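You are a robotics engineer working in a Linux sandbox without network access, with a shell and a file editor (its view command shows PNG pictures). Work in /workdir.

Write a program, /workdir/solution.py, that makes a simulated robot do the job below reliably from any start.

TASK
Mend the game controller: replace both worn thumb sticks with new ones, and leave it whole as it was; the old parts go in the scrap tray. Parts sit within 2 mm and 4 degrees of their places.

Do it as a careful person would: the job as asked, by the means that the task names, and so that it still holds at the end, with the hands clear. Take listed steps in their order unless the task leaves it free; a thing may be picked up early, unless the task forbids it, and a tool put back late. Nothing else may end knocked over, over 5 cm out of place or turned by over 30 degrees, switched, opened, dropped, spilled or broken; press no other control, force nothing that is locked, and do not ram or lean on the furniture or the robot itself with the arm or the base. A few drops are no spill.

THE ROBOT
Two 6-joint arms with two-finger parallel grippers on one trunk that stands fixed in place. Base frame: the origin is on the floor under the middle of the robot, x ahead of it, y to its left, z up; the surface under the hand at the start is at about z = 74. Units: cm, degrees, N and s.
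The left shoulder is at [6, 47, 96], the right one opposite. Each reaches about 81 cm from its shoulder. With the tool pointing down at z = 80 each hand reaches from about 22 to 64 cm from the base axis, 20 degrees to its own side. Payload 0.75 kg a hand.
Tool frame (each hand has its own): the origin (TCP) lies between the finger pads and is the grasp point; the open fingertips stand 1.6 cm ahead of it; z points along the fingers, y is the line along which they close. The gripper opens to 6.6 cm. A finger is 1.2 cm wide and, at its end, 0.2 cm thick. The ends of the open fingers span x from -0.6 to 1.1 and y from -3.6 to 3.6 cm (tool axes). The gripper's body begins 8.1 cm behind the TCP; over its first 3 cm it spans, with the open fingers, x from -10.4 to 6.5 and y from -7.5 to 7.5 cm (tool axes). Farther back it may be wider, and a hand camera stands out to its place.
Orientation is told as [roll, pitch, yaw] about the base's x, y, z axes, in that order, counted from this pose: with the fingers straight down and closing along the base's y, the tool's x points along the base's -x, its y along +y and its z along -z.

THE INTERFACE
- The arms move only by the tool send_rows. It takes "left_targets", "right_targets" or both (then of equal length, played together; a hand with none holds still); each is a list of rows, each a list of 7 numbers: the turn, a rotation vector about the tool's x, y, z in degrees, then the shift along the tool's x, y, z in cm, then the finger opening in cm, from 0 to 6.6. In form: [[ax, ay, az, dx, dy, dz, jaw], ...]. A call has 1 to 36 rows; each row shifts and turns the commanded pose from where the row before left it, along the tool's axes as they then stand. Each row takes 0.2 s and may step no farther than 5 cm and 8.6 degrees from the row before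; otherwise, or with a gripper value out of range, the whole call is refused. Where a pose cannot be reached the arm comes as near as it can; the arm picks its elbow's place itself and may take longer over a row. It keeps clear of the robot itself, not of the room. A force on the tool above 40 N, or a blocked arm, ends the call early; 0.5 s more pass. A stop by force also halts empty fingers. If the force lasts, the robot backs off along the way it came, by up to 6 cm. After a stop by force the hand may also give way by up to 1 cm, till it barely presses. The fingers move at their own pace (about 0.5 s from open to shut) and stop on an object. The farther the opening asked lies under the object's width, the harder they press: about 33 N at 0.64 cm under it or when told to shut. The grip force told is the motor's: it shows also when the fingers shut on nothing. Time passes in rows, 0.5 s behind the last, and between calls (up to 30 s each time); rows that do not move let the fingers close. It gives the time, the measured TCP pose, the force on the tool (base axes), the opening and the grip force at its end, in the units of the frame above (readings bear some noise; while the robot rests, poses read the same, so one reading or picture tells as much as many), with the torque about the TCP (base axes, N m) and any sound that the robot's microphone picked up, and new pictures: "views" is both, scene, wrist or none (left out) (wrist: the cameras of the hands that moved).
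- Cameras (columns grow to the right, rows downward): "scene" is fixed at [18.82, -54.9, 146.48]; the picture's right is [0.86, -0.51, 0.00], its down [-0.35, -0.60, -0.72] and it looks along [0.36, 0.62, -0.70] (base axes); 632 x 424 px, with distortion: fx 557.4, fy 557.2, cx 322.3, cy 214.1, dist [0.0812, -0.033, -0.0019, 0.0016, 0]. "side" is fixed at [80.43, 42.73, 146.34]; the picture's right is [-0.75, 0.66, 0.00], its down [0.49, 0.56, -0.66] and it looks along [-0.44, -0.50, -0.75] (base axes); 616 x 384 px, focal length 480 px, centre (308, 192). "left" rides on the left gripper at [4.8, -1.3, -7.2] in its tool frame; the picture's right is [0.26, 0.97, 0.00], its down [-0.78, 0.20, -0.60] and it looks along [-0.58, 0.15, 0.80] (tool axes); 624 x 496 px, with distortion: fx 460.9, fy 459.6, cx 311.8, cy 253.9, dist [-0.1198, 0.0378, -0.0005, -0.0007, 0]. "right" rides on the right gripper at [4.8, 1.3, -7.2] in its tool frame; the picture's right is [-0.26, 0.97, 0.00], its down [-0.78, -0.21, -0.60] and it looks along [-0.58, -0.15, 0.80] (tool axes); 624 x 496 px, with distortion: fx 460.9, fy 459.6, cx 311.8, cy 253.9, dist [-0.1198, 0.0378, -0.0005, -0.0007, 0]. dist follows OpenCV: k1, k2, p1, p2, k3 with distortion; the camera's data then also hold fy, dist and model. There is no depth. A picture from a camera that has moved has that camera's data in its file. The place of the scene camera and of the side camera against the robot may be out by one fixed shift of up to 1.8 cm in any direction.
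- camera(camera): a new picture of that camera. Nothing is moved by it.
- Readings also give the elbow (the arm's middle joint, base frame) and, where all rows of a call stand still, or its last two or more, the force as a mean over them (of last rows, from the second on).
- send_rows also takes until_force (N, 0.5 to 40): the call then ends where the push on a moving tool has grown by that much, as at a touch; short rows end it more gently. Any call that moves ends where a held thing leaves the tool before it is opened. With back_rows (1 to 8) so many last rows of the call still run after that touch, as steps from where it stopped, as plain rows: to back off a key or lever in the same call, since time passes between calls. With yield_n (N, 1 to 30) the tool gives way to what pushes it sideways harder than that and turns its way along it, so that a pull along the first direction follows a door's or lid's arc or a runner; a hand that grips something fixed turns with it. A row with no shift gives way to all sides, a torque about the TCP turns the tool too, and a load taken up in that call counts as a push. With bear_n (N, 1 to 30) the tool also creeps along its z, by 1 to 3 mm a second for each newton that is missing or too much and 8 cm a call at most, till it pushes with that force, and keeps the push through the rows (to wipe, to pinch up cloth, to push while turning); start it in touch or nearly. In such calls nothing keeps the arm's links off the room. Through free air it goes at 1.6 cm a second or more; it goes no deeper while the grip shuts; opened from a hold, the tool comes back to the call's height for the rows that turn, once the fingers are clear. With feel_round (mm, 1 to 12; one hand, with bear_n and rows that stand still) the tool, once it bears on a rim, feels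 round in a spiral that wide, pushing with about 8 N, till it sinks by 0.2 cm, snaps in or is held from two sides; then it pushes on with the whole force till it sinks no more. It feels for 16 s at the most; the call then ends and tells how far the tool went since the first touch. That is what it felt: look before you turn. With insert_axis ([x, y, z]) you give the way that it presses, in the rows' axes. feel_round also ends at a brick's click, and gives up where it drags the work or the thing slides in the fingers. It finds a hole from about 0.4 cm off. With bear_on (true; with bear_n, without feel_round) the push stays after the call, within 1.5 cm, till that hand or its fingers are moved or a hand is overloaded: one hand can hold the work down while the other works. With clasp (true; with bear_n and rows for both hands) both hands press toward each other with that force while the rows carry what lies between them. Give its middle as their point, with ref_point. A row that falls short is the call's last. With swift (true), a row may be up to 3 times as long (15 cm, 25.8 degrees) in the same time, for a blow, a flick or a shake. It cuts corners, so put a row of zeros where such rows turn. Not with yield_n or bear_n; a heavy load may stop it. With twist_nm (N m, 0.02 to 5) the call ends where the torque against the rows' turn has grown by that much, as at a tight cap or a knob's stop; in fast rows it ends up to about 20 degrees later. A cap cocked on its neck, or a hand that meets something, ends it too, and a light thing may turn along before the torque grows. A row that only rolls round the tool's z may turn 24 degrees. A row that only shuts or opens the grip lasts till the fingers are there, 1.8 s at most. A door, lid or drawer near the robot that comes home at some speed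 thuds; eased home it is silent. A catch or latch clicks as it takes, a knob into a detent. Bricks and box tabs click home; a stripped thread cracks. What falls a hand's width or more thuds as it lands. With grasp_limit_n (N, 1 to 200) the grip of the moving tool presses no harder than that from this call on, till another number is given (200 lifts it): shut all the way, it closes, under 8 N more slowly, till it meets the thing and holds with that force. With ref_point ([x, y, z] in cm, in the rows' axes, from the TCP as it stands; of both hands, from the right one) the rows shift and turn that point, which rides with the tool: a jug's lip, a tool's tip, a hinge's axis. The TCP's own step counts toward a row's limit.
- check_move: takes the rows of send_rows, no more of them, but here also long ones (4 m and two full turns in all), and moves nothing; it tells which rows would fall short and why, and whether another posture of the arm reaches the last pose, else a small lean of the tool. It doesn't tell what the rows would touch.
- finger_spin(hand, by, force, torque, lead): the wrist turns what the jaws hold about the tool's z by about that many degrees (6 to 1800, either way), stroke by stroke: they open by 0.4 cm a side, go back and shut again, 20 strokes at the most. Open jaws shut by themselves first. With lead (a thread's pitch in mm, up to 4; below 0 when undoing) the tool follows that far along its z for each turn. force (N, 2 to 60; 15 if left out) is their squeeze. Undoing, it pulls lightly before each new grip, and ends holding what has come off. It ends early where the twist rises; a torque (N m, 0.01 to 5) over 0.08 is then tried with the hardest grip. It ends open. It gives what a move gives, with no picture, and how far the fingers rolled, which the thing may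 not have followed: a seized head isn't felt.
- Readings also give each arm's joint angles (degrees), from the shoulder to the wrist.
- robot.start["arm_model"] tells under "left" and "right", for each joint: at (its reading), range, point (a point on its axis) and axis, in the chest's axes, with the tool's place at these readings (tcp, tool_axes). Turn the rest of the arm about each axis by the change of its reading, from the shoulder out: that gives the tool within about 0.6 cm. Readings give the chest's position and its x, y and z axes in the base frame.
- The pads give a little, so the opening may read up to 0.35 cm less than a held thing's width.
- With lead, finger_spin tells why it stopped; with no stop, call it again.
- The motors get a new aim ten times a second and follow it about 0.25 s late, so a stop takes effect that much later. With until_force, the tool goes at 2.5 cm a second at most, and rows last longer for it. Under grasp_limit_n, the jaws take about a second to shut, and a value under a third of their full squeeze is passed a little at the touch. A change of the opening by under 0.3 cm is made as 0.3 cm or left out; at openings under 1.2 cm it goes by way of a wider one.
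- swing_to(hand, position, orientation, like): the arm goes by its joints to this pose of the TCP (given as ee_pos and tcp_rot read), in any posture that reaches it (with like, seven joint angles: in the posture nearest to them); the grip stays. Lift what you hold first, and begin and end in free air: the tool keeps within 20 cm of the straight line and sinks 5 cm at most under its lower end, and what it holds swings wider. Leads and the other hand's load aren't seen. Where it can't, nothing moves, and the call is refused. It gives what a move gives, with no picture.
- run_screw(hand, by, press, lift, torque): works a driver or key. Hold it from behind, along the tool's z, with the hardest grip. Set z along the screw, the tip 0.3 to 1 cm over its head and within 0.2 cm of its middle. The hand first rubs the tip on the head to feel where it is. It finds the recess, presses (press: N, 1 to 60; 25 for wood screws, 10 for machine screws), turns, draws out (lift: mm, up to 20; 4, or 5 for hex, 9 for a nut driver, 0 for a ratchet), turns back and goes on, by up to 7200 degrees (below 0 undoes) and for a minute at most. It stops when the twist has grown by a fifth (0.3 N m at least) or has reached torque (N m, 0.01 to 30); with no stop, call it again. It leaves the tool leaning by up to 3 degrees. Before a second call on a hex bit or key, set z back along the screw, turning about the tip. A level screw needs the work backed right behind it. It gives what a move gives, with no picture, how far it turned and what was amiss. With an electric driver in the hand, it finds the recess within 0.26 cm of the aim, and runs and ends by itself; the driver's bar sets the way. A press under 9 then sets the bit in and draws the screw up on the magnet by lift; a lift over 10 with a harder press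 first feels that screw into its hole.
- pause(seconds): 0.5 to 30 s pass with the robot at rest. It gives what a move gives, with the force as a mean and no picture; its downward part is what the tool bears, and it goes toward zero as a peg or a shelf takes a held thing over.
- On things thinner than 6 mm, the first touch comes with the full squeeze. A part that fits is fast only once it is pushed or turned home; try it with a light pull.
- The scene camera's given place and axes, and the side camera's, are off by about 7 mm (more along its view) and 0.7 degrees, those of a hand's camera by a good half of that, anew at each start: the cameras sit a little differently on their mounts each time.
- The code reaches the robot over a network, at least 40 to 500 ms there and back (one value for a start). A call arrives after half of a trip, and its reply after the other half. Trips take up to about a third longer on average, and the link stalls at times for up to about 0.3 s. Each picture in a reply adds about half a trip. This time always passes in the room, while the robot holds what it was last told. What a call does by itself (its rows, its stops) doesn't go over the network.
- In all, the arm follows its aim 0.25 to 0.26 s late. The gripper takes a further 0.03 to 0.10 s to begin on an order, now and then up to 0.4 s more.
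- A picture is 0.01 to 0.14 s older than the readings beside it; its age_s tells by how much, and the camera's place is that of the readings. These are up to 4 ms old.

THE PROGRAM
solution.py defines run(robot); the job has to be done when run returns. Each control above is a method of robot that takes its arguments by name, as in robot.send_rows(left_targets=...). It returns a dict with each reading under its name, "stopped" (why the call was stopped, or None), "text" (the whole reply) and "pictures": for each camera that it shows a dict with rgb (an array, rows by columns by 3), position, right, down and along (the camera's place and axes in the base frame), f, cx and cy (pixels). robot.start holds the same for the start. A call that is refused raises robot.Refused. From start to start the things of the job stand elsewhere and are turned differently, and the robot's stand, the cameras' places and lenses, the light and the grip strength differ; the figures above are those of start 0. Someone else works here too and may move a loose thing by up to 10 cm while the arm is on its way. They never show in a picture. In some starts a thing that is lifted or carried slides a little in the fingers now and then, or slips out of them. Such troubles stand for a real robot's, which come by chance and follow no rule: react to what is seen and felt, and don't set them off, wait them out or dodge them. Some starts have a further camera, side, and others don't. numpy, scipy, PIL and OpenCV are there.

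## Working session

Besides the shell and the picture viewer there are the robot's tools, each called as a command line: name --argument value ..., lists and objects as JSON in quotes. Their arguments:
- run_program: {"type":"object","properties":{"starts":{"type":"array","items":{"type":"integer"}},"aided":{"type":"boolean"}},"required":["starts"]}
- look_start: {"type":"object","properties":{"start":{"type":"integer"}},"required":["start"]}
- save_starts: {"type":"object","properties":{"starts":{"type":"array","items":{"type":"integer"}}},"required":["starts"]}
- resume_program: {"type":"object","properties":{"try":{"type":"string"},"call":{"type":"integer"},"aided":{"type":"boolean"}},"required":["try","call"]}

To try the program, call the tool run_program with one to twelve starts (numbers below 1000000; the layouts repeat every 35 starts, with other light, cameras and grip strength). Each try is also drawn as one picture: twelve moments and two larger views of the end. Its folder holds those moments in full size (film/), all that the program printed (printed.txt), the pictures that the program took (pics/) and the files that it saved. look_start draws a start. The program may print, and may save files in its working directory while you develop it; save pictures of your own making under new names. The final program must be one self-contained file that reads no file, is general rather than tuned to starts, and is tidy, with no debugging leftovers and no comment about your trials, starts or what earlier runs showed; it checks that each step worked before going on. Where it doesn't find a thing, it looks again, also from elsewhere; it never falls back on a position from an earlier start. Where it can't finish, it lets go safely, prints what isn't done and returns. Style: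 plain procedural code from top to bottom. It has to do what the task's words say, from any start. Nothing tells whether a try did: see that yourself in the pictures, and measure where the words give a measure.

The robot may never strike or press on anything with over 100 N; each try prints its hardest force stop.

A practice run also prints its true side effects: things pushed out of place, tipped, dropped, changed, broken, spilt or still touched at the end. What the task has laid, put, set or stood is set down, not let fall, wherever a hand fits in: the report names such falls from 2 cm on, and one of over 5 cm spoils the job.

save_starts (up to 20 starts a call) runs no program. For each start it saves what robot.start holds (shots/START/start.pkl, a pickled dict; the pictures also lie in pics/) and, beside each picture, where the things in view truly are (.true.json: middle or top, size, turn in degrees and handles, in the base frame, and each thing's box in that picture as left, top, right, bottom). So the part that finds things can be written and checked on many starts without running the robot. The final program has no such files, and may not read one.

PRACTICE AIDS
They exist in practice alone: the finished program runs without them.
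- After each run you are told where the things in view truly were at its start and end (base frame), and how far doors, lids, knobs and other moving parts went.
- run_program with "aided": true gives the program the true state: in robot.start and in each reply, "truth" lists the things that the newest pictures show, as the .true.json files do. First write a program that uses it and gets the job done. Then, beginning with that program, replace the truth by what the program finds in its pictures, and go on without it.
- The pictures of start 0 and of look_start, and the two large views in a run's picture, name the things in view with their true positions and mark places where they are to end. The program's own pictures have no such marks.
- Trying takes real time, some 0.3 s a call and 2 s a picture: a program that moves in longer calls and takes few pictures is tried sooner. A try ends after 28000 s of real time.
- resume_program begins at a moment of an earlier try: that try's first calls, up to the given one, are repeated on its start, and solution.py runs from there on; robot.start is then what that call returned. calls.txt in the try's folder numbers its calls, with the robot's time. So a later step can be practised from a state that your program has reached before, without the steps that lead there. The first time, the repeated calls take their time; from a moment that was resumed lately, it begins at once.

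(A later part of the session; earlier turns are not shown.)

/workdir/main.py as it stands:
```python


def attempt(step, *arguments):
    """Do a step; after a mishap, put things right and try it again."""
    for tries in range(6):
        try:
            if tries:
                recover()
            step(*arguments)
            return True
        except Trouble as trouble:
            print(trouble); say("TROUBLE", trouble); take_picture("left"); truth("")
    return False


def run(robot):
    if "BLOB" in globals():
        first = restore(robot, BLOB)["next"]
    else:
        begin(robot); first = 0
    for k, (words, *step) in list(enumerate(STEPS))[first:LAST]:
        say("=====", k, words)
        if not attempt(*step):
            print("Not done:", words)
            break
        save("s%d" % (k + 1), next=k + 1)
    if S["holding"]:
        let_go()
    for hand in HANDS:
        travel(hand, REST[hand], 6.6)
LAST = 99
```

```bash
cd /workdir && ls && wc -l src/*.py main.py
```

```text
ba.py
dev.py
dv.py
e1.py
e10.py
e11.py
e12.py
e13.py
e14.py
e2.py
e20.py
e3.py
e4.py
e5.py
e6.py
e7.py
e8.py
e9.py
hold.pkl
lay.py
lg.sh
lib11.py
log.txt
m2.py
m3.py
main.py
main_job.py
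mk.sh
mont.py
mot0.py
pics
runs
shots
sm.py
solution.py
src
src_v1
src_v2
start0
sub.py
summ.py
t1.py
t10.py
t11.py
t12.py
t13.py
t14.py
t15.py
t16.py
t17.py
t18.py
t19.py
t2.py
t20.py
t21.py
t22.py
t23.py
t24.py
t3.py
t4.py
t5.py
t6.py
t7.py
t8.py
t9.py
tmp8.pkl
v
vis0.py
  158 src/a_geo.py
  153 src/b_vis.py
   91 src/c_parts.py
  155 src/d_mot.py
  140 src/e_look.py
  133 src/f_plan.py
  308 src/g_act.py
  284 src/h_job.py
   71 src/z_dev.py
   31 main.py
 1524 total
```

```bash
cd /workdir && cat src/a_geo.py src/b_vis.py
```

```text
"""Replace both thumb sticks of the game controller.

The left hand works while the right hand holds the controller by a handle. Every part is
found by fitting its edges in the hand cameras. A hand's pose is that of the point between
its fingertips, with z up along the hand and y along the closing line. Units: cm, degrees, N.
"""
from functools import cache

import cv2
import numpy as np
from numpy.linalg import inv, norm

TABLE = 74.0
HANDS = ("left", "right")
SHOULDER = {"left": np.array([6.0, 47, 96]), "right": np.array([6.0, -47, 96])}
S = {}


class Trouble(Exception):
    """A step could not be done."""


# ---------------------------------------------------------------- geometry

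def turn(vector):
    return cv2.Rodrigues(np.radians(np.array(vector, float)))[0]


def rotvec(R):
    return np.degrees(cv2.Rodrigues(R[:3, :3])[0][:, 0])


def frame(R=np.eye(3), p=(0, 0, 0)):
    T = np.eye(4)
    T[:3, :3], T[:3, 3] = R, p
    return T


def pose(x=0.0, y=0.0, z=0.0, yaw=0.0, pitch=0.0, roll=0.0):
    """A positive pitch leans the z axis toward the pose's own +x."""
    return frame(turn([0, 0, yaw]) @ turn([roll, 0, 0]) @ turn([0, pitch, 0]), (x, y, z))


def carry(T, points):
    return np.asarray(points, float) @ T[:3, :3].T + T[:3, 3]


def gap(A, B):
    """Turn and shift from A to B, in base axes."""
    return np.r_[rotvec(B[:3, :3] @ A[:3, :3].T), B[:3, 3] - A[:3, 3]]


def moved(A, d):
    return frame(turn(d[:3]) @ A[:3, :3], A[:3, 3] + d[3:])


def raised(A, dz):
    return pose(z=dz) @ A


def wrap(angle):
    return (angle + 180) % 360 - 180


def lean_to(v):
    """The level rotation vector that takes the vertical to v."""
    axis = np.array([-v[1], v[0], 0])
    return axis / max(norm(axis), 1e-9) * np.degrees(np.arctan2(norm(axis), v[2]))


def lean_of(T):
    return lean_to(T[:3, 2])


def tilt_of(T):
    return norm(lean_of(T))


def yaw_of(T):
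    R = turn(-lean_of(T)) @ T[:3, :3]
    return np.degrees(np.arctan2(R[1, 0], R[0, 0]))


def level(T, z):
    return pose(T[0, 3], T[1, 3], z, yaw_of(T))


def apart(A, B):
    return norm(A[:2, 3] - B[:2, 3])


def twisted(A, B):
    return abs(wrap(yaw_of(A) - yaw_of(B)))


TIP = frame(np.diag([-1.0, 1, -1]), (0.36, 0, 1.55))


# ---------------------------------------------------------------- reach and room

def posture(hand, G):
    """The arm at a hand pose: the span from shoulder to wrist, the six joint angles, and how
    the hand turns and shifts for one degree of each joint."""
    v = carry(G, (0.36, 0, 21.55)) - SHOULDER[hand]
    span = norm(v)
    up, out = np.array([0, 0, 1.0]), v * (1, 1, 0) / norm(v[:2])
    side = np.array([-out[1], out[0], 0])
    upper, fore = 30.6, 30.0
    rise = np.arccos(min((span ** 2 + upper ** 2 - fore ** 2) / (2 * span * upper), 1)) + np.arcsin(v[2] / span)
    elbow = upper * (np.cos(rise) * out + np.sin(rise) * up)
    forearm = (v - elbow) / norm(v - elbow)
    R = np.array([forearm[2] * out - (forearm @ out) * up, side, forearm]) @ G[:3, :3] @ TIP[:3, :3]
    roll = np.arctan2(R[1, 2], R[0, 2])
    R = turn([0, 0, -np.degrees(roll)]) @ R
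    angles = np.degrees([np.arctan2(v[1], v[0]), -rise, rise - np.arcsin(forearm[2]),
                         roll, np.arctan2(R[0, 2], R[2, 2]), np.arctan2(R[1, 0], R[1, 1])])
    axes = np.array([up, side, side, forearm, turn(forearm * angles[3]) @ side, -G[:3, 2]])
    levers = G[:3, 3] - SHOULDER[hand] - [0 * v, 0 * v, elbow, v, v, v]
    return span, angles, np.c_[axes, np.radians(np.cross(axes, levers))].T


def box(x0, x1, y0, y1, z0, z1):
    return np.array([[x0, y0, z0], [x1, y1, z1]], float)


def finger_boxes(jaw):
    boxes = []
    cuts = (-0.05, 0.4, 0.9, 1.5, 2.2, 3.2, 4.5, 6.5, 9.6)
    for z0, z1 in zip(cuts, cuts[1:]):
        half, inner, outer = min(0.5 + 0.34 * z1, 3), jaw / 2 + 0.09 * min(z0, 5), jaw / 2 + 0.22 + 0.4 * z1
        boxes += [box(-half, half, inner, outer, z0, z1), box(-half, half, -outer, -inner, z0, z1)]
    return boxes


def hand_boxes(jaw):
    return [box(-2.4, 3.1, -7.5, 7.5, 9.6, 12.8), box(-6.2, -2.4, -2.4, 2.4, 7.8, 11.3),
            box(3, 10.8, -2.5, 2.5, 11.5, 16), box(-3, 3.7, -3.3, 3.3, 12.8, 25), *finger_boxes(jaw)]


def box_points(boxes, step=2.0):
    grids = [np.meshgrid(*[np.linspace(a, b, int((b - a) / step) + 2) for a, b in B.T]) for B in boxes]
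    return np.concatenate([np.stack(g, -1).reshape(-1, 3) for g in grids])


@cache
def hand_points(jaw):
    return box_points(hand_boxes(jaw))


def clearance(points, obstacles):
    """Least distance, up to 4, from the points to a list of (pose, box); negative inside."""
    least, points = 4.0, points.T.copy()
    for T, B in obstacles:
        local = T[:3, :3].T @ (points - T[:3, 3:])
        d = np.maximum(B[0, :, None] - local, local - B[1, :, None])
        if d.max(0).min() < least:
            least = min(least, np.min(norm(np.maximum(d, 0), axis=0) + np.minimum(d.max(0), 0)))
    return least


# ---------------------------------------------------------------- edge models
# An edge point is a row: place (3), direction (3), colour weights (3), facing (1). Across
# the edge, from its left to its right seen from above, the weighted log colour rises.
# Facing 1 shows only where that wall faces the camera, -1 only where it does not.

BRIGHTER = np.ones(3) / 3


def outline(x, y, z, length, width, radius, colour, facing=0, step=0.2):
    rows = []
    a, b = length / 2 - radius, width / 2 - radius
    for k, (sx, sy) in enumerate(((1, 1), (-1, 1), (-1, -1), (1, -1))):
        n = round(radius * np.pi / 2 / step)
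        for t in (k + (np.arange(n) + 0.5) / max(n, 1)) * np.pi / 2:
            rows.append([sx * a + radius * np.cos(t), sy * b + radius * np.sin(t), -np.sin(t), np.cos(t)])
        nx, ny = ((0, 1), (-1, 0), (0, -1), (1, 0))[k]
        half = b if nx else a
        n = round(2 * half / step)
        for t in ((np.arange(n) + 0.5) / max(n, 1) * 2 - 1) * half:
            rows.append([nx * length / 2 + abs(ny) * t, ny * width / 2 + abs(nx) * t, -ny, nx])
    return np.array([[x + u, y + v, z, du, dv, 0, *colour, facing] for u, v, du, dv in rows])


def circle(x, y, z, radius, colour, facing=0, step=0.2):
    return outline(x, y, z, 2 * radius, 2 * radius, radius, colour, facing, step)


def segment(a, b, n, colour=BRIGHTER):
    a, b = np.array(a, float), np.array(b, float)
    return np.array([[*(a + t * (b - a)), *((b - a) / norm(b - a)), *colour, 0] for t in (np.arange(n) + 0.5) / n])


def finger_edges(jaw):
    g = jaw / 2
    one = np.r_[segment((-0.4, g, 0), (0.4, g, 0), 10),
                segment((0.545, g + 0.014, 0.15), (1.522, g + 0.282, 3), 24),
                segment((-0.905, g + 1.054, 2), (-0.514, g + 0.246, 0.1), 20)]
    return np.r_[one, one * [1, -1, 1, -1, 1, -1, 1, 1, 1, 1]]


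# ---------------------------------------------------------------- pictures

def camera_pose(picture):
    u, _, v = np.linalg.svd(np.c_[picture["right"], picture["down"], picture["along"]])
    return frame(u @ v, picture["position"])


def project(picture, points):
    z = np.maximum(points[..., 2], 0.3)
    x, y = points[..., 0] / z, points[..., 1] / z
    k1, k2, p1, p2, k3 = picture.get("dist", np.zeros(5))
    r2 = np.minimum(x * x + y * y, 1.5)
    g = 1 + r2 * (k1 + r2 * (k2 + r2 * k3))
    u = x * g + 2 * p1 * x * y + p2 * (r2 + 2 * x * x)
    v = y * g + p1 * (r2 + 2 * y * y) + 2 * p2 * x * y
    return np.stack([picture["f"] * u + picture["cx"], picture.get("fy", picture["f"]) * v + picture["cy"]], -1)


def sample(image, uv):
    uv = uv.astype(np.float32)
    return cv2.remap(image, uv[..., 0], uv[..., 1], cv2.INTER_LINEAR, borderMode=cv2.BORDER_REPLICATE)


def log_image(picture):
    if "log" not in picture:
        picture["log"] = np.log(cv2.GaussianBlur(picture["rgb"].astype(np.float32), (0, 0), 0.8) + 25)
    return picture["log"]


def inside(picture, uv, margin=4):
    height, width = picture["rgb"].shape[:2]
    return np.all((uv > margin) & (uv < [width - 1 - margin, height - 1 - margin]), -1)


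def hidden(points, solids):
    """Which points (camera axes) lie behind one of the (pose, box) solids."""
    result = np.zeros(len(points), bool)
    for T, B in solids:
        eye = inv(T)[:3, 3]
        ray = carry(inv(T), points) - eye
        t = (B[:, None] - eye) / np.where(abs(ray) < 1e-9, 1e-9, ray)
        enter, leave = t.min(0).max(1), t.max(0).min(1)
        result |= (enter < leave) & (enter > 0) & (enter < 0.995) & (leave < 0.999)
    return result


def showing(picture, T, edges, solids):
    """The edge points that the camera can see, the part standing at T in its axes."""
    outward = np.c_[edges[:, 4], -edges[:, 3]]
    faces = np.sum((inv(T)[:2, 3] - edges[:, :2]) * outward, 1)
    points = carry(T, edges[:, :3])
    return (faces * edges[:, 9] >= 0) & inside(picture, project(picture, points)) & ~hidden(points, solids)


def edge_pixels(picture, poses, edges):
    """Pixel and pixel direction of each edge point, for each of the poses."""
    points = np.einsum("kij,nj->kni", poses[:, :3, :3], edges[:, :3]) + poses[:, None, :3, 3]
    uv = project(picture, points)
    along = project(picture, points + 0.01 * np.einsum("kij,nj->kni", poses[:, :3, :3], edges[:, 3:6])) - uv
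    return uv, along / (norm(along, axis=2, keepdims=True) + 1e-12)


def edge_scores(picture, poses, edges, blur):
    """How well the picture's gradients agree with the edges, for each of the poses."""
    image = cv2.GaussianBlur(log_image(picture), (0, 0), blur)
    uv, along = edge_pixels(picture, np.array(poses), edges)
    gx, gy = (np.einsum("knc,nc->kn", sample(cv2.Sobel(image, -1, *d, scale=blur / 8), uv), edges[:, 6:9])
              for d in ((1, 0), (0, 1)))
    across = gy * along[..., 0] - gx * along[..., 1]
    stray = abs(gx * along[..., 0] + gy * along[..., 1])
    return np.mean(np.clip((across - stray) / 0.1, -0.3, 1) * inside(picture, uv), 1)


def nearest_edges(picture, T, edges, radius):
    """Search across each edge point. Gives the pixel found, the normal and whether it was found."""
    uv, along = (a[0] for a in edge_pixels(picture, T[None], edges))
    normal = np.c_[-along[:, 1], along[:, 0]]
    s = np.arange(-radius - 2, radius + 3.0)
    line = uv[:, None] + s[None, :, None] * normal[:, None]
    profile = sum(np.einsum("nsc,nc->ns", sample(log_image(picture), line + o * along[:, None]), edges[:, 6:9])
                  for o in (-1.2, 0, 1.2)) / 3
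    slope = (profile[:, 2:] - profile[:, :-2]) / 2
    before, middle, after = slope[:, :-2], slope[:, 1:-1], slope[:, 2:]
    peak = (middle >= before) & (middle > after) & (middle > 0.02)
    worth = peak * np.sqrt(abs(middle)) * np.exp(-0.5 * (s[2:-2] / radius) ** 2)
    best = np.arange(len(edges)), worth.argmax(1)
    bend = np.minimum(before[best] - 2 * middle[best] + after[best], -1e-9)
    offset = s[2:-2][best[1]] + np.clip(0.5 * (before[best] - after[best]) / bend, -1, 1)
    return uv + offset[:, None] * normal, normal, worth.max(1) > 0


def fit(picture, T, edges, solids=(), own=(), radii=(10, 6, 4, 3), spread=(8, 8, 8, 3, 3, 3)):
    """Refine a part's pose in camera axes. Gives the pose, the points that fit and the points in view."""
    start, prior, good, count = T, np.diag(1 / np.array(spread, float) ** 2), 0, 0
    steps = [frame(turn(d[:3]), d[3:]) for d in 1e-4 * np.eye(6)]
    for radius in radii:
        seen = edges[showing(picture, T, edges, [*solids, *((T, B) for B in own)])]
        count = len(seen)
        if count < 8:
            return T, 0, count
        pixel, normal, found = nearest_edges(picture, T, seen, radius)
        for scale in np.maximum(radius / np.arange(1, 5), 0.6):
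            miss = [np.sum((project(picture, carry(T @ D, seen[:, :3])) - pixel) * normal, 1)
                    for D in (np.eye(4), *steps)]
            J = (np.array(miss[1:]) - miss[0]).T / 1e-4
            weight = found / (1 + (miss[0] / scale) ** 2) ** 2
            pull = prior @ gap(np.eye(4), inv(start) @ T)
            d = -np.linalg.solve(J.T @ (J * weight[:, None]) + prior, J.T @ (weight * miss[0]) + pull)
            T = T @ frame(turn(d[:3]), d[3:])
        good = int(np.sum(found & (abs(miss[0]) < 1.2)))
    return T, good, count
```

```bash
cd /workdir && cat src/c_parts.py
```

```text
# ---------------------------------------------------------------- the parts
# Each part's origin is the middle of its underside. The controller's is under the middle of
# its faceplate, with x toward the four buttons and y away from the handles.

SEAT = {"controller": pose(), "plate": pose(z=1.4), "retainer": pose(0, -0.3, 1.33),
        "worn 1": pose(2.3, -0.3, 1.42), "worn 2": pose(-2.3, -0.3, 1.42),
        "new 1": pose(2.3, -0.3, 1.42), "new 2": pose(-2.3, -0.3, 1.42)}
WORN, NEW = ("worn 1", "worn 2"), ("new 1", "new 2")
DIAMOND = ((0.8, 0), (-0.8, 0), (0, 0.8), (0, -0.8))


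def plate_edges(z):
    cross = np.r_[outline(-5.295, 0.2, z + 0.1, 2, 0.69, 0.1, BRIGHTER), outline(-5.295, 0.2, z + 0.1, 0.69, 2, 0.1, BRIGHTER)]
    return np.concatenate([
        outline(0, 0, z, 14, 5.42, 1.625, (0, 0, -1)),
        cross[abs(cross[:, :2] - (-5.295, 0.2)).max(1) > 0.45],
        *(circle(x, -0.295, z, 1.135, BRIGHTER) for x in (-2.3, 2.3)),
        *(circle(5.28 + x, 0.19 + y, z + 0.12, 0.39, BRIGHTER) for x, y in DIAMOND),
        *(outline(x, 1.673, z + 0.05, 0.78, 0.327, 0.16, BRIGHTER) for x in (-0.8, 0.8))])


def board_edges():
    return np.concatenate([
        outline(0, 0, 1.373, 13.46, 4.89, 1.35, (0.6, -1, 0.4)),
        outline(0, 1.688, 1.374, 0.99, 0.99, 0.02, (-0.6, 1, -0.4)),
        *(circle(end + x, 0.197 + y, 1.3, 0.315, (-1, 0, 0), step=0.15) for end in (-5.29, 5.29) for x, y in DIAMOND)])


def retainer_edges():
    return np.concatenate([
        outline(0, 0, 0.8, 8.37, 3.735, 0.245, (-1, 0, 0.4)),
        *(outline(x, 0, 0.8, 1.99, 1.99, 0.3, (1, 0, -0.3)) for x in (-2.3, 2.3))])


def stick_edges(against_mat, side_wall):
    return np.concatenate([
        outline(0, 0, 0.5, 2.61, 2.41, 0.22, against_mat, -1, 0.1), outline(0, 0, 0.5, 2.61, 2.41, 0.22, side_wall, 1, 0.1),
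        outline(0, 0, 0, 2.61, 2.41, 0.22, against_mat, 1, 0.1),
        circle(0, 0, 2.39, 0.92, against_mat, -1, 0.1), circle(0, 0, 2.07, 0.92, side_wall, 1, 0.1)])


def silhouette(eye, colour):
    """A stick's outline as seen from the eye: that of its base, its knob and its cap."""
    layers = [[(0, 2.61, 2.41, 0.22), (0.5, 2.61, 2.41, 0.22)], [(0.5, 1.7, 1.7, 0.85), (1.1, 1.7, 1.7, 0.85), (1.5, 0.8, 0.8, 0.4)],
              [(2.07, 1.84, 1.84, 0.92), (2.39, 1.84, 1.84, 0.92)]]
    across = turn(lean_to(eye - (0, 0, 1)))[:, :2]
    pieces = [np.concatenate([outline(0, 0, *layer, colour, step=0.1)[:, :3] for layer in piece]) for piece in layers]
    hulls = [piece[cv2.convexHull(np.float32(piece @ across), returnPoints=False)[:, 0]] for piece in pieces]
    rows = np.concatenate([segment(a, b, int(norm((b - a) @ across) / 0.15) + 1, colour)
                           for hull in hulls for a, b in zip(hull, np.roll(hull, -1, 0))])
    return rows[[all(cv2.pointPolygonTest(np.float32(hull @ across), p, True) < 0.02 for hull in hulls) for p in rows[:, :3] @ across]]


def cap_edges(colour):
    return np.concatenate([np.r_[circle(x, -0.3, 3.79, 0.92, colour, -1, 0.1), circle(x, -0.3, 3.47, 0.92, -BRIGHTER, 1, 0.1)]
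                           for x in (-2.3, 2.3)])


def tray_edges():
    return np.r_[outline(0, 0, 2.8, 13, 13, 1, (-1, 1, 0), -1), outline(0, 0, 0, 13, 13, 1, (-1, 1, 0), 1)]


def kind_of(name):
    return name.split()[0]


EDGES = {"controller": plate_edges(2.5), "board": board_edges(), "plate": plate_edges(1.1), "retainer": retainer_edges(),
         "new": stick_edges((0.5, 0.5, -1), (0, 0, -1)), "worn": stick_edges((1, 0, -1), (0, 0, -1)), "tray": tray_edges(),
         "caps on plate": cap_edges((-1.5, 0, 1.5)), "caps on retainer": cap_edges((1, 0, -1))}
LARGE = ("controller", "plate", "board", "tray")
KNOB = [box(-0.9, 0.9, -0.6, 0.6, 2.1, 2.39), box(-0.6, 0.6, -0.9, 0.9, 2.1, 2.39), box(-0.7, 0.7, -0.7, 0.7, 0.55, 1.3)]
STICK = [box(-1.3, 1.3, -1.2, 1.2, 0, 0.5), *KNOB]
OWN = {"new": KNOB, "worn": KNOB}
SOLID = {"plate": [box(-7, 7, -2.7, 2.7, 0, 1.1)], "retainer": [box(-4.2, 4.2, -1.9, 1.9, 0, 0.8)], "new": STICK, "worn": STICK,
         "controller": [box(-7, 7, -2.7, 3.1, 0, 2.6), box(-7.4, -3.6, -7.9, -2.7, 0, 2.2), box(3.6, 7.4, -7.9, -2.7, 0, 2.2),
                        box(-3.3, 3.3, -1.3, 0.7, 2.6, 3.8)],
         "tray": [box(-6.5, 6.5, -6.5, 6.5, -1, 0), box(-6.5, -6.1, -6.5, 6.5, 0, 2.8), box(6.1, 6.5, -6.5, 6.5, 0, 2.8),
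                  box(-6.5, 6.5, -6.5, -6.1, 0, 2.8), box(-6.5, 6.5, 6.1, 6.5, 0, 2.8)]}

# The fingertips' height on a part, the opening to come with, and the opening once it is gripped.
GRIP = {"controller": (0.6, 6.6, 5.37), "plate": (0.5, 6.6, 5.32), "retainer": (0.35, 5.0, 3.61),
        "new": (0.95, 4.4, 1.69), "worn": (0.95, 4.4, 1.69)}
HOLD = pose(5.7, -5, 1.0, 105, -40, 10)

# How a part stands out from the mat: colour weights, the height of that colour, its least and
# greatest extent, and the turns that its outline leaves open.
PATCH = {"controller": ((0, 0, 1), 2.5, (4.5, 12), (7, 16), (0, 180)), "plate": ((0, 0, 1), 1.1, (4.5, 12), (7, 16), (0, 180)),
         "retainer": ((0.5, 0, -0.5), 0.8, (3, 7), (5, 10), (0,)), "tray": ((0.5, -0.5, 0), 2, (11, 11), (16, 16), (0,)),
         "new": ((0, -0.7, 0.7), 1, (1.6, 1.6), (3.8, 5), (0, 90)), "worn": ((-0.6, 0, 0), 0.5, (1.8, 2), (3.8, 5), (0, 90))}
```

```bash
cd /workdir && cat src/d_mot.py src/e_look.py
```

```text
# ---------------------------------------------------------------- moving
# A joint rests off its aim by a steady sag, and sticks until the aim has crossed its play. Each
# row's aim leads by both, so that the hand moves straight. Both are learnt from the readings.

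PLAY = np.array([0.22, 0.8, 0.42, 0.25, 0.2, 0.25])
STIFFNESS = np.array([430.0, 430, 430, 110, 110, 110])


def note(reply):
    S["reply"] = reply
    for hand in HANDS:
        roll, pitch, yaw = (turn(v) for v in np.diag(reply[hand + "_tcp_rot"]))
        S[hand]["read"] = frame(yaw @ pitch @ roll @ TIP[:3, :3], reply[hand + "_ee_pos"]) @ TIP


def listen(reply):
    """What the microphone picked up. Each snap is a part that has caught, each pop one that has come loose."""
    heard = "".join(line for line in reply["text"].splitlines() if "heard" in line)
    S["caught"] += heard.count("snap") - heard.count("pop")
    return heard


def read(hand):
    return S[hand]["read"]


def where(hand, G=None):
    """The hand's pose, corrected by the tilt that its camera has shown."""
    G = read(hand) if G is None else G
    return frame(S[hand]["tilt"] @ G[:3, :3], G[:3, 3])


def opening(hand):
    return S["reply"][hand + "_gripper_width"]


def push(hand):
    return S["reply"][hand + "_contact_force"][2]


def between(hand, A, B, step):
    """Poses from A to B, turning the way round that keeps the wrist off its stop."""
    first, last = (turn([0, 0, -yaw_of(T)]) @ lean_of(T) for T in (A, B))
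    paths = []
    for extra in (0, -360, 360):
        yaw = wrap(yaw_of(B) - yaw_of(A)) + extra
        n = int(max(norm(B[:3, 3] - A[:3, 3]) / step, (abs(yaw) + norm(last - first)) / 6)) + 1
        paths.append([frame(turn([0, 0, yaw_of(A) + t * yaw]) @ turn(first + t * (last - first)),
                            A[:3, 3] + t * (B[:3, 3] - A[:3, 3])) for t in np.arange(1, n + 1) / n])
        spins = [posture(hand, G)[1][5] for G in [A, *paths[-1]]]
        if abs(np.diff(spins)).max() < 270:
            return paths[-1]
    return paths[0]


def send(hand, aims, **options):
    """Play rows through the aims. Gives what was heard."""
    arm, rows, heard = S[hand], [], ""
    for aim in aims:
        d = gap(arm["aim"], aim)
        n = int(max(norm(d[:3]) / 8, norm(d[3:]) / 4)) + 1
        for k in range(n):
            after = moved(arm["aim"], d / n)
            row = TIP @ inv(arm["aim"]) @ after @ inv(TIP)
            rows.append([*map(float, rotvec(row)), *map(float, row[:3, 3]), arm["jaw"]])
            arm["aim"] = after
    for k in range(0, len(rows), 36):
        reply = S["robot"].send_rows(**{hand + "_targets": rows[k:k + 36]}, **options)
        note(reply)
        heard += listen(reply)
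        trace(hand, reply)  #DEV
        if "feel_round" not in options and (reply["stopped"] or "out of reach" in reply["text"]):
            for h in HANDS if reply["stopped"] else [hand]:
                S[h]["aim"] = read(h)
            return heard + " stopped"
    return heard


def bend(hand, G, force):
    """How far the aim must lead the hand for it to push down with this force."""
    twists = posture(hand, G)[2]
    return twists @ (np.degrees(twists[5]) * -force / STIFFNESS)


def move(hand, *path, step=2.5, touching=False):
    """Take the hand along a path of poses. Gives what was heard."""
    arm = S[hand]
    G = read(hand)
    angles, side, aims = posture(hand, G)[1], arm["side"], []
    for target in path:
        for G in between(hand, G, frame(arm["tilt"].T @ target[:3, :3], target[:3, 3]), step):
            before = angles
            _, angles, twists = posture(hand, G)
            side = np.clip(side + wrap(angles - before) / 0.08, -1, 1)
            aims.append(moved(G, twists @ (arm["sag"] + arm["play"] * side)))
        aims.append(aims[-1])
    heard = send(hand, aims)
    arm["side"], arm["miss"] = side, np.zeros(6)
    if not touching and "stopped" not in heard:
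        lead = arm["sag"] + arm["play"] * side
        if arm.pop("lost", False) or norm(G[:3, 3] - read(hand)[:3, 3]) > 0.9:
            arm["aim"] = moved(read(hand), twists @ lead)
        error = wrap(posture(hand, arm["aim"])[1] - posture(hand, read(hand))[1]) - lead
        error = np.clip(error, -1, 1) * (abs(side) == 1)
        arm["sag"] = np.clip(arm["sag"] + 0.4 * error, -2.5, 2.5)
        arm["play"] = np.clip(arm["play"] + 0.15 * error * side, 0.3 * PLAY, 1.8 * PLAY)
    report(hand, path[-1], heard)  #DEV
    return heard


def approach(hand, G, stroke):
    """Come to G from below (stroke > 0) or above. Every joint ends sliding the same way each
    time, so the end place repeats to half a millimetre, and its miss is led the next time."""
    arm = S[hand]
    goal = frame(arm["tilt"].T @ G[:3, :3], G[:3, 3])
    twists = posture(hand, goal)[2]
    back = np.linalg.lstsq(twists, [0, 0, 0, 0, 0, stroke], rcond=0.02)[0]
    arm["side"] = np.where(back < -0.05, -1, 1)
    back, play = arm["side"] * np.maximum(abs(back), 0.4), arm["side"] * arm["play"]
    leads = [-back - play] * 3 + [play - back * t for t in (1, 0.75, 0.5, 0.25, 0, 0)]
    heard = send(hand, [moved(goal, arm["miss"] + twists @ (arm["sag"] + lead)) for lead in leads])
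    arm["miss"] = arm["miss"] + [0.2, 0.2, 0.4, 0.5, 0.5, 0.5] * np.clip(gap(where(hand), G), -0.5, 0.5)
    report(hand, G, heard)  #DEV
    return heard


def slide(hand, dz):
    """Go on up or down from the present aim."""
    n = int(abs(dz) / 0.4) + 1
    return send(hand, [raised(S[hand]["aim"], dz * min(k / n, 1)) for k in range(1, n + 2)])


def shove(hand, force):
    """Add to the hand's downward push."""
    A, d = S[hand]["aim"], bend(hand, read(hand), force)
    return send(hand, [moved(A, d * k / 3) for k in (1, 2, 3, 3)])


def feel(force, width):
    """The left hand bears on its part and feels round for the opening. That moves its aim, and may
    end the other hand's push, so the aims are then reckoned anew from the readings."""
    axis = -TIP[:3, :3] @ where("left")[2, :3]
    before = push("right")
    heard = send("left", [S["left"]["aim"]] * 4, bear_n=force, feel_round=width, insert_axis=axis.tolist())
    for hand in HANDS if push("right") < before - 8 else ["left"]:
        G = read(hand)
        S[hand].update(aim=moved(G, posture(hand, G)[2] @ S[hand]["sag"] + bend(hand, G, push(hand))), lost=True)
    return heard


def set_jaw(hand, jaw, **options):
    S[hand]["jaw"] = jaw
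    return send(hand, [S[hand]["aim"]] * 3, **options)


# ---------------------------------------------------------------- looking

CELL = 0.25
GRID = np.stack(np.meshgrid(np.arange(14, 84, CELL), np.arange(-44, 52, CELL), TABLE, indexing="ij"), -1)[:, :, 0]


def take_picture(hand):
    reply = S["robot"].camera(camera=hand)
    listen(reply)
    S["truth"] = reply  #DEV
    if "heard" in reply["text"]: say("HEARD AT PICTURE", reply["text"])  #DEV
    return dict(reply["pictures"][hand], hand=hand, read=read(hand), jaw=opening(hand))


def eye_of(picture):
    return where(picture["hand"], picture["read"]) @ S[picture["hand"]]["eye"]


def fingers_in(picture):
    return [(inv(S[picture["hand"]]["eye"]), B) for B in finger_boxes(picture["jaw"])]


def find_fingers(picture):
    """Measure where a hand's camera truly sits, from the fingers in its picture."""
    T, edges = inv(camera_pose(picture)) @ picture["read"], finger_edges(picture["jaw"])
    grid = np.arange(-1.2, 1.21, 0.15)
    poses = [T @ frame(p=(x, y, z)) for x in grid for y in grid for z in grid]
    T = poses[edge_scores(picture, poses, edges[::3], 3.5).argmax()]
    T, good, count = fit(picture, T, edges, radii=(10, 6, 3, 3), spread=(0.17, 0.17, 0.17, 1, 1, 1))
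    say("FINGERS", good, count, inv(T)[:3, 3])  #DEV
    return inv(T), good / max(count, 1)


def match(picture, kind, guess, reach, twist, others, spread):
    """Fit a part within reach and twist of the guess. Gives a score up to 1, the points that fit, and the pose."""
    to_eye = inv(eye_of(picture))
    T, edges, own = to_eye @ guess, EDGES[kind], OWN.get(kind, ())
    toppled = tilt_of(guess) > 50
    if toppled:
        edges, own = silhouette(inv(T)[:3, 3], edges[0, 6:9]), ()
    solids = fingers_in(picture) + [(to_eye @ G, B) for other, G in others for B in SOLID[other]]
    seen = edges[showing(picture, T, edges, [*solids, *((T, B) for B in own)])]
    if reach and len(seen) >= 30:
        grid = np.linspace(-reach, reach, 2 * int(reach / 0.2) + 1)
        places = np.stack(np.meshgrid(grid, grid, 0), -1).reshape(-1, 3) + guess[:3, 3]
        for other, G in others:
            places = places[(norm(places[:, :2] - G[:2, 3], axis=1) > 2.2) | (other != kind)]
        poses = np.repeat([[frame(turn([0, 0, a]) @ guess[:3, :3]) for a in np.arange(-twist, twist + 1, 4)]], len(places), 0)
        poses[:, :, :3, 3] = places[:, None]
        poses = to_eye @ poses.reshape(-1, 4, 4)
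        T = poses[edge_scores(picture, poses, seen[::len(seen) // 80 + 1], 3).argmax()]
    fits = [fit(picture, T, edges, solids, own, spread=spread)]
    while kind in LARGE and len(fits) < 3 and fits[-1][1] < 0.8 * fits[-1][2]:
        fits.append(fit(picture, fits[-1][0], edges, solids, own, (16, 12, 8, 5, 3), spread))
    T, good, count = max(fits, key=lambda f: f[1] / max(f[2], 50))
    shown(picture, kind, edges, T, solids, own, fits, spread)  #DEV
    return good / max(count, 50) * (0.9 if toppled else 1), good, eye_of(picture) @ T


def locate(picture, kind, guess, reach=0.0, twist=0, turns=(0,), others=(), askew=0):
    """Find a part near the guess, or one of its turns. others are the (kind, pose) that may hide it, askew is how
    far from level it may be. The controller and the tray, lying level, also show the hand's true tilt."""
    lean = askew or (4 if kind in LARGE else 0.5)
    spread = (0.1, 0.1, 2, 1, 1, 0.03) if "caps" in kind else (lean, lean, 8, 3, 3, 1)
    score, good, T = max((match(picture, kind, guess @ pose(yaw=a), reach, twist, others, spread) for a in turns), key=lambda m: m[0])
    if score < 0.55:
        return None
    if kind in ("controller", "board", "tray") and not askew and good > 140 and tilt_of(T) < 8:
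        arm, before = S[picture["hand"]], inv(eye_of(picture)) @ T
        arm["tilt"] = turn(-lean_of(T) * min(1, 22 / norm(before[:3, 3]))) @ arm["tilt"]
        T = eye_of(picture) @ before
    return T


def fallen_part(picture, kind, guess, others):
    """A part that has fallen near the guess, however it has come to lie."""
    if kind in ("new", "worn"):
        attitudes = [pose(z=z, yaw=a) for z in (0, 2) for a in range(0, 90, 15)]
        attitudes += [pose(z=2, yaw=a, pitch=25) @ pose(yaw=b) for a in range(0, 360, 60) for b in (0, 30, 60)]
        attitudes += [pose(z=1.2, yaw=a, pitch=100) for a in range(0, 360, 15)]
        attitudes += [pose(z=2.4, yaw=a, pitch=180) for a in range(0, 90, 15)]
    else:
        attitudes = [pose(z=z, yaw=a) for z in (0, 2, 4) for a in range(-48, 49, 8)]
    score, _, T = max((match(picture, kind, guess @ A, 7, 0, others, (15, 15, 15, 3, 3, 1)) for A in attitudes), key=lambda m: m[0])
    return T if score > 0.7 else None


def look(picture, kind, guess, reach=0.4, twist=0, **options):
    """Find a part near the guess, searching wider if need be. Gives None if it is not there."""
    T = locate(picture, kind, guess, reach, twist, **options)
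    for dz in (0, 0.7, -0.7):
        if T is None:
            T = locate(picture, kind, raised(guess, dz), reach + 1.4, twist + 8, **options)
    return T


def laid_flat(picture, z):
    """The picture on the grid at height z: its log colour against the mat's, where it shows the mat,
    and where the blue mat beside it. The mat is the warmest wide patch that this camera has seen."""
    uv = project(picture, carry(inv(eye_of(picture)), GRID + (0, 0, z)))
    colour, visible = sample(log_image(picture), uv), inside(picture, uv)
    red, blue = colour[..., 0] - colour[..., 1], colour[..., 2] - colour[..., 1]
    plain, arm = visible & (abs(red + blue) < 0.15) & (colour[..., 1] > 4.5), S[picture["hand"]]
    counts, warmths = np.histogram((red - blue)[plain], np.arange(0, 0.62, 0.02))
    peaks = (counts > 600) & (counts >= np.roll(counts, 1)) & (counts >= np.roll(counts, -1))
    arm["warmth"] = np.max(warmths[:-1][peaks] + 0.01, initial=arm.get("warmth", 0.12))
    brown = plain & (abs(red - blue - arm["warmth"]) < 0.08)
    if brown.sum() < 200:
        return 0 * colour, brown, brown
    colour = (colour - np.median(colour[brown], axis=0)) * visible[..., None]
    lit = colour[..., 1] > -0.55
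    return colour, brown & lit & (np.ptp(colour, axis=2) < 0.07), lit & (colour[..., 2] - colour[..., 0] > 0.7)


def sightings(picture, kind):
    """All parts of a kind that the picture shows lying on the table."""
    weights, z, least, most, turns = PATCH[kind]
    colour, mat, blue_mat = laid_flat(picture, z)
    ground, tried, found = mat | blue_mat, [], []
    for threshold in np.arange(0.1, 0.6, 0.06):
        mask = (colour @ weights > threshold).astype(np.uint8)
        for contour in cv2.findContours(mask, cv2.RETR_LIST, cv2.CHAIN_APPROX_SIMPLE)[0]:
            middle, sides, angle = cv2.minAreaRect(contour[:, :, ::-1].copy())
            size = np.sort(sides) * CELL
            guess = pose(*GRID[0, 0, :2] + np.array(middle) * CELL, TABLE, angle + 90 * (sides[0] < sides[1]))
            if np.any(size < least) or np.any(size > most) or any(apart(guess, T) < 1 for T in tried):
                continue
            tried.append(guess)
            ring = carry(guess, outline(0, 0, 0, *size[::-1] + 3, 1, BRIGHTER)[:, :3])
            if ground[cells(ring)].mean() > 0.3:
                T = locate(picture, kind, guess, 0.8, 44 if 90 in turns else 4, turns)
                if T is not None and all(apart(T, other) > 2 for other in found):
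                    found.append(T)
    return found


def cells(points):
    return tuple(np.clip(np.round((points[:, :2] - GRID[0, 0, :2]) / CELL), 0, np.array(GRID.shape[:2]) - 1).astype(int).T)
```

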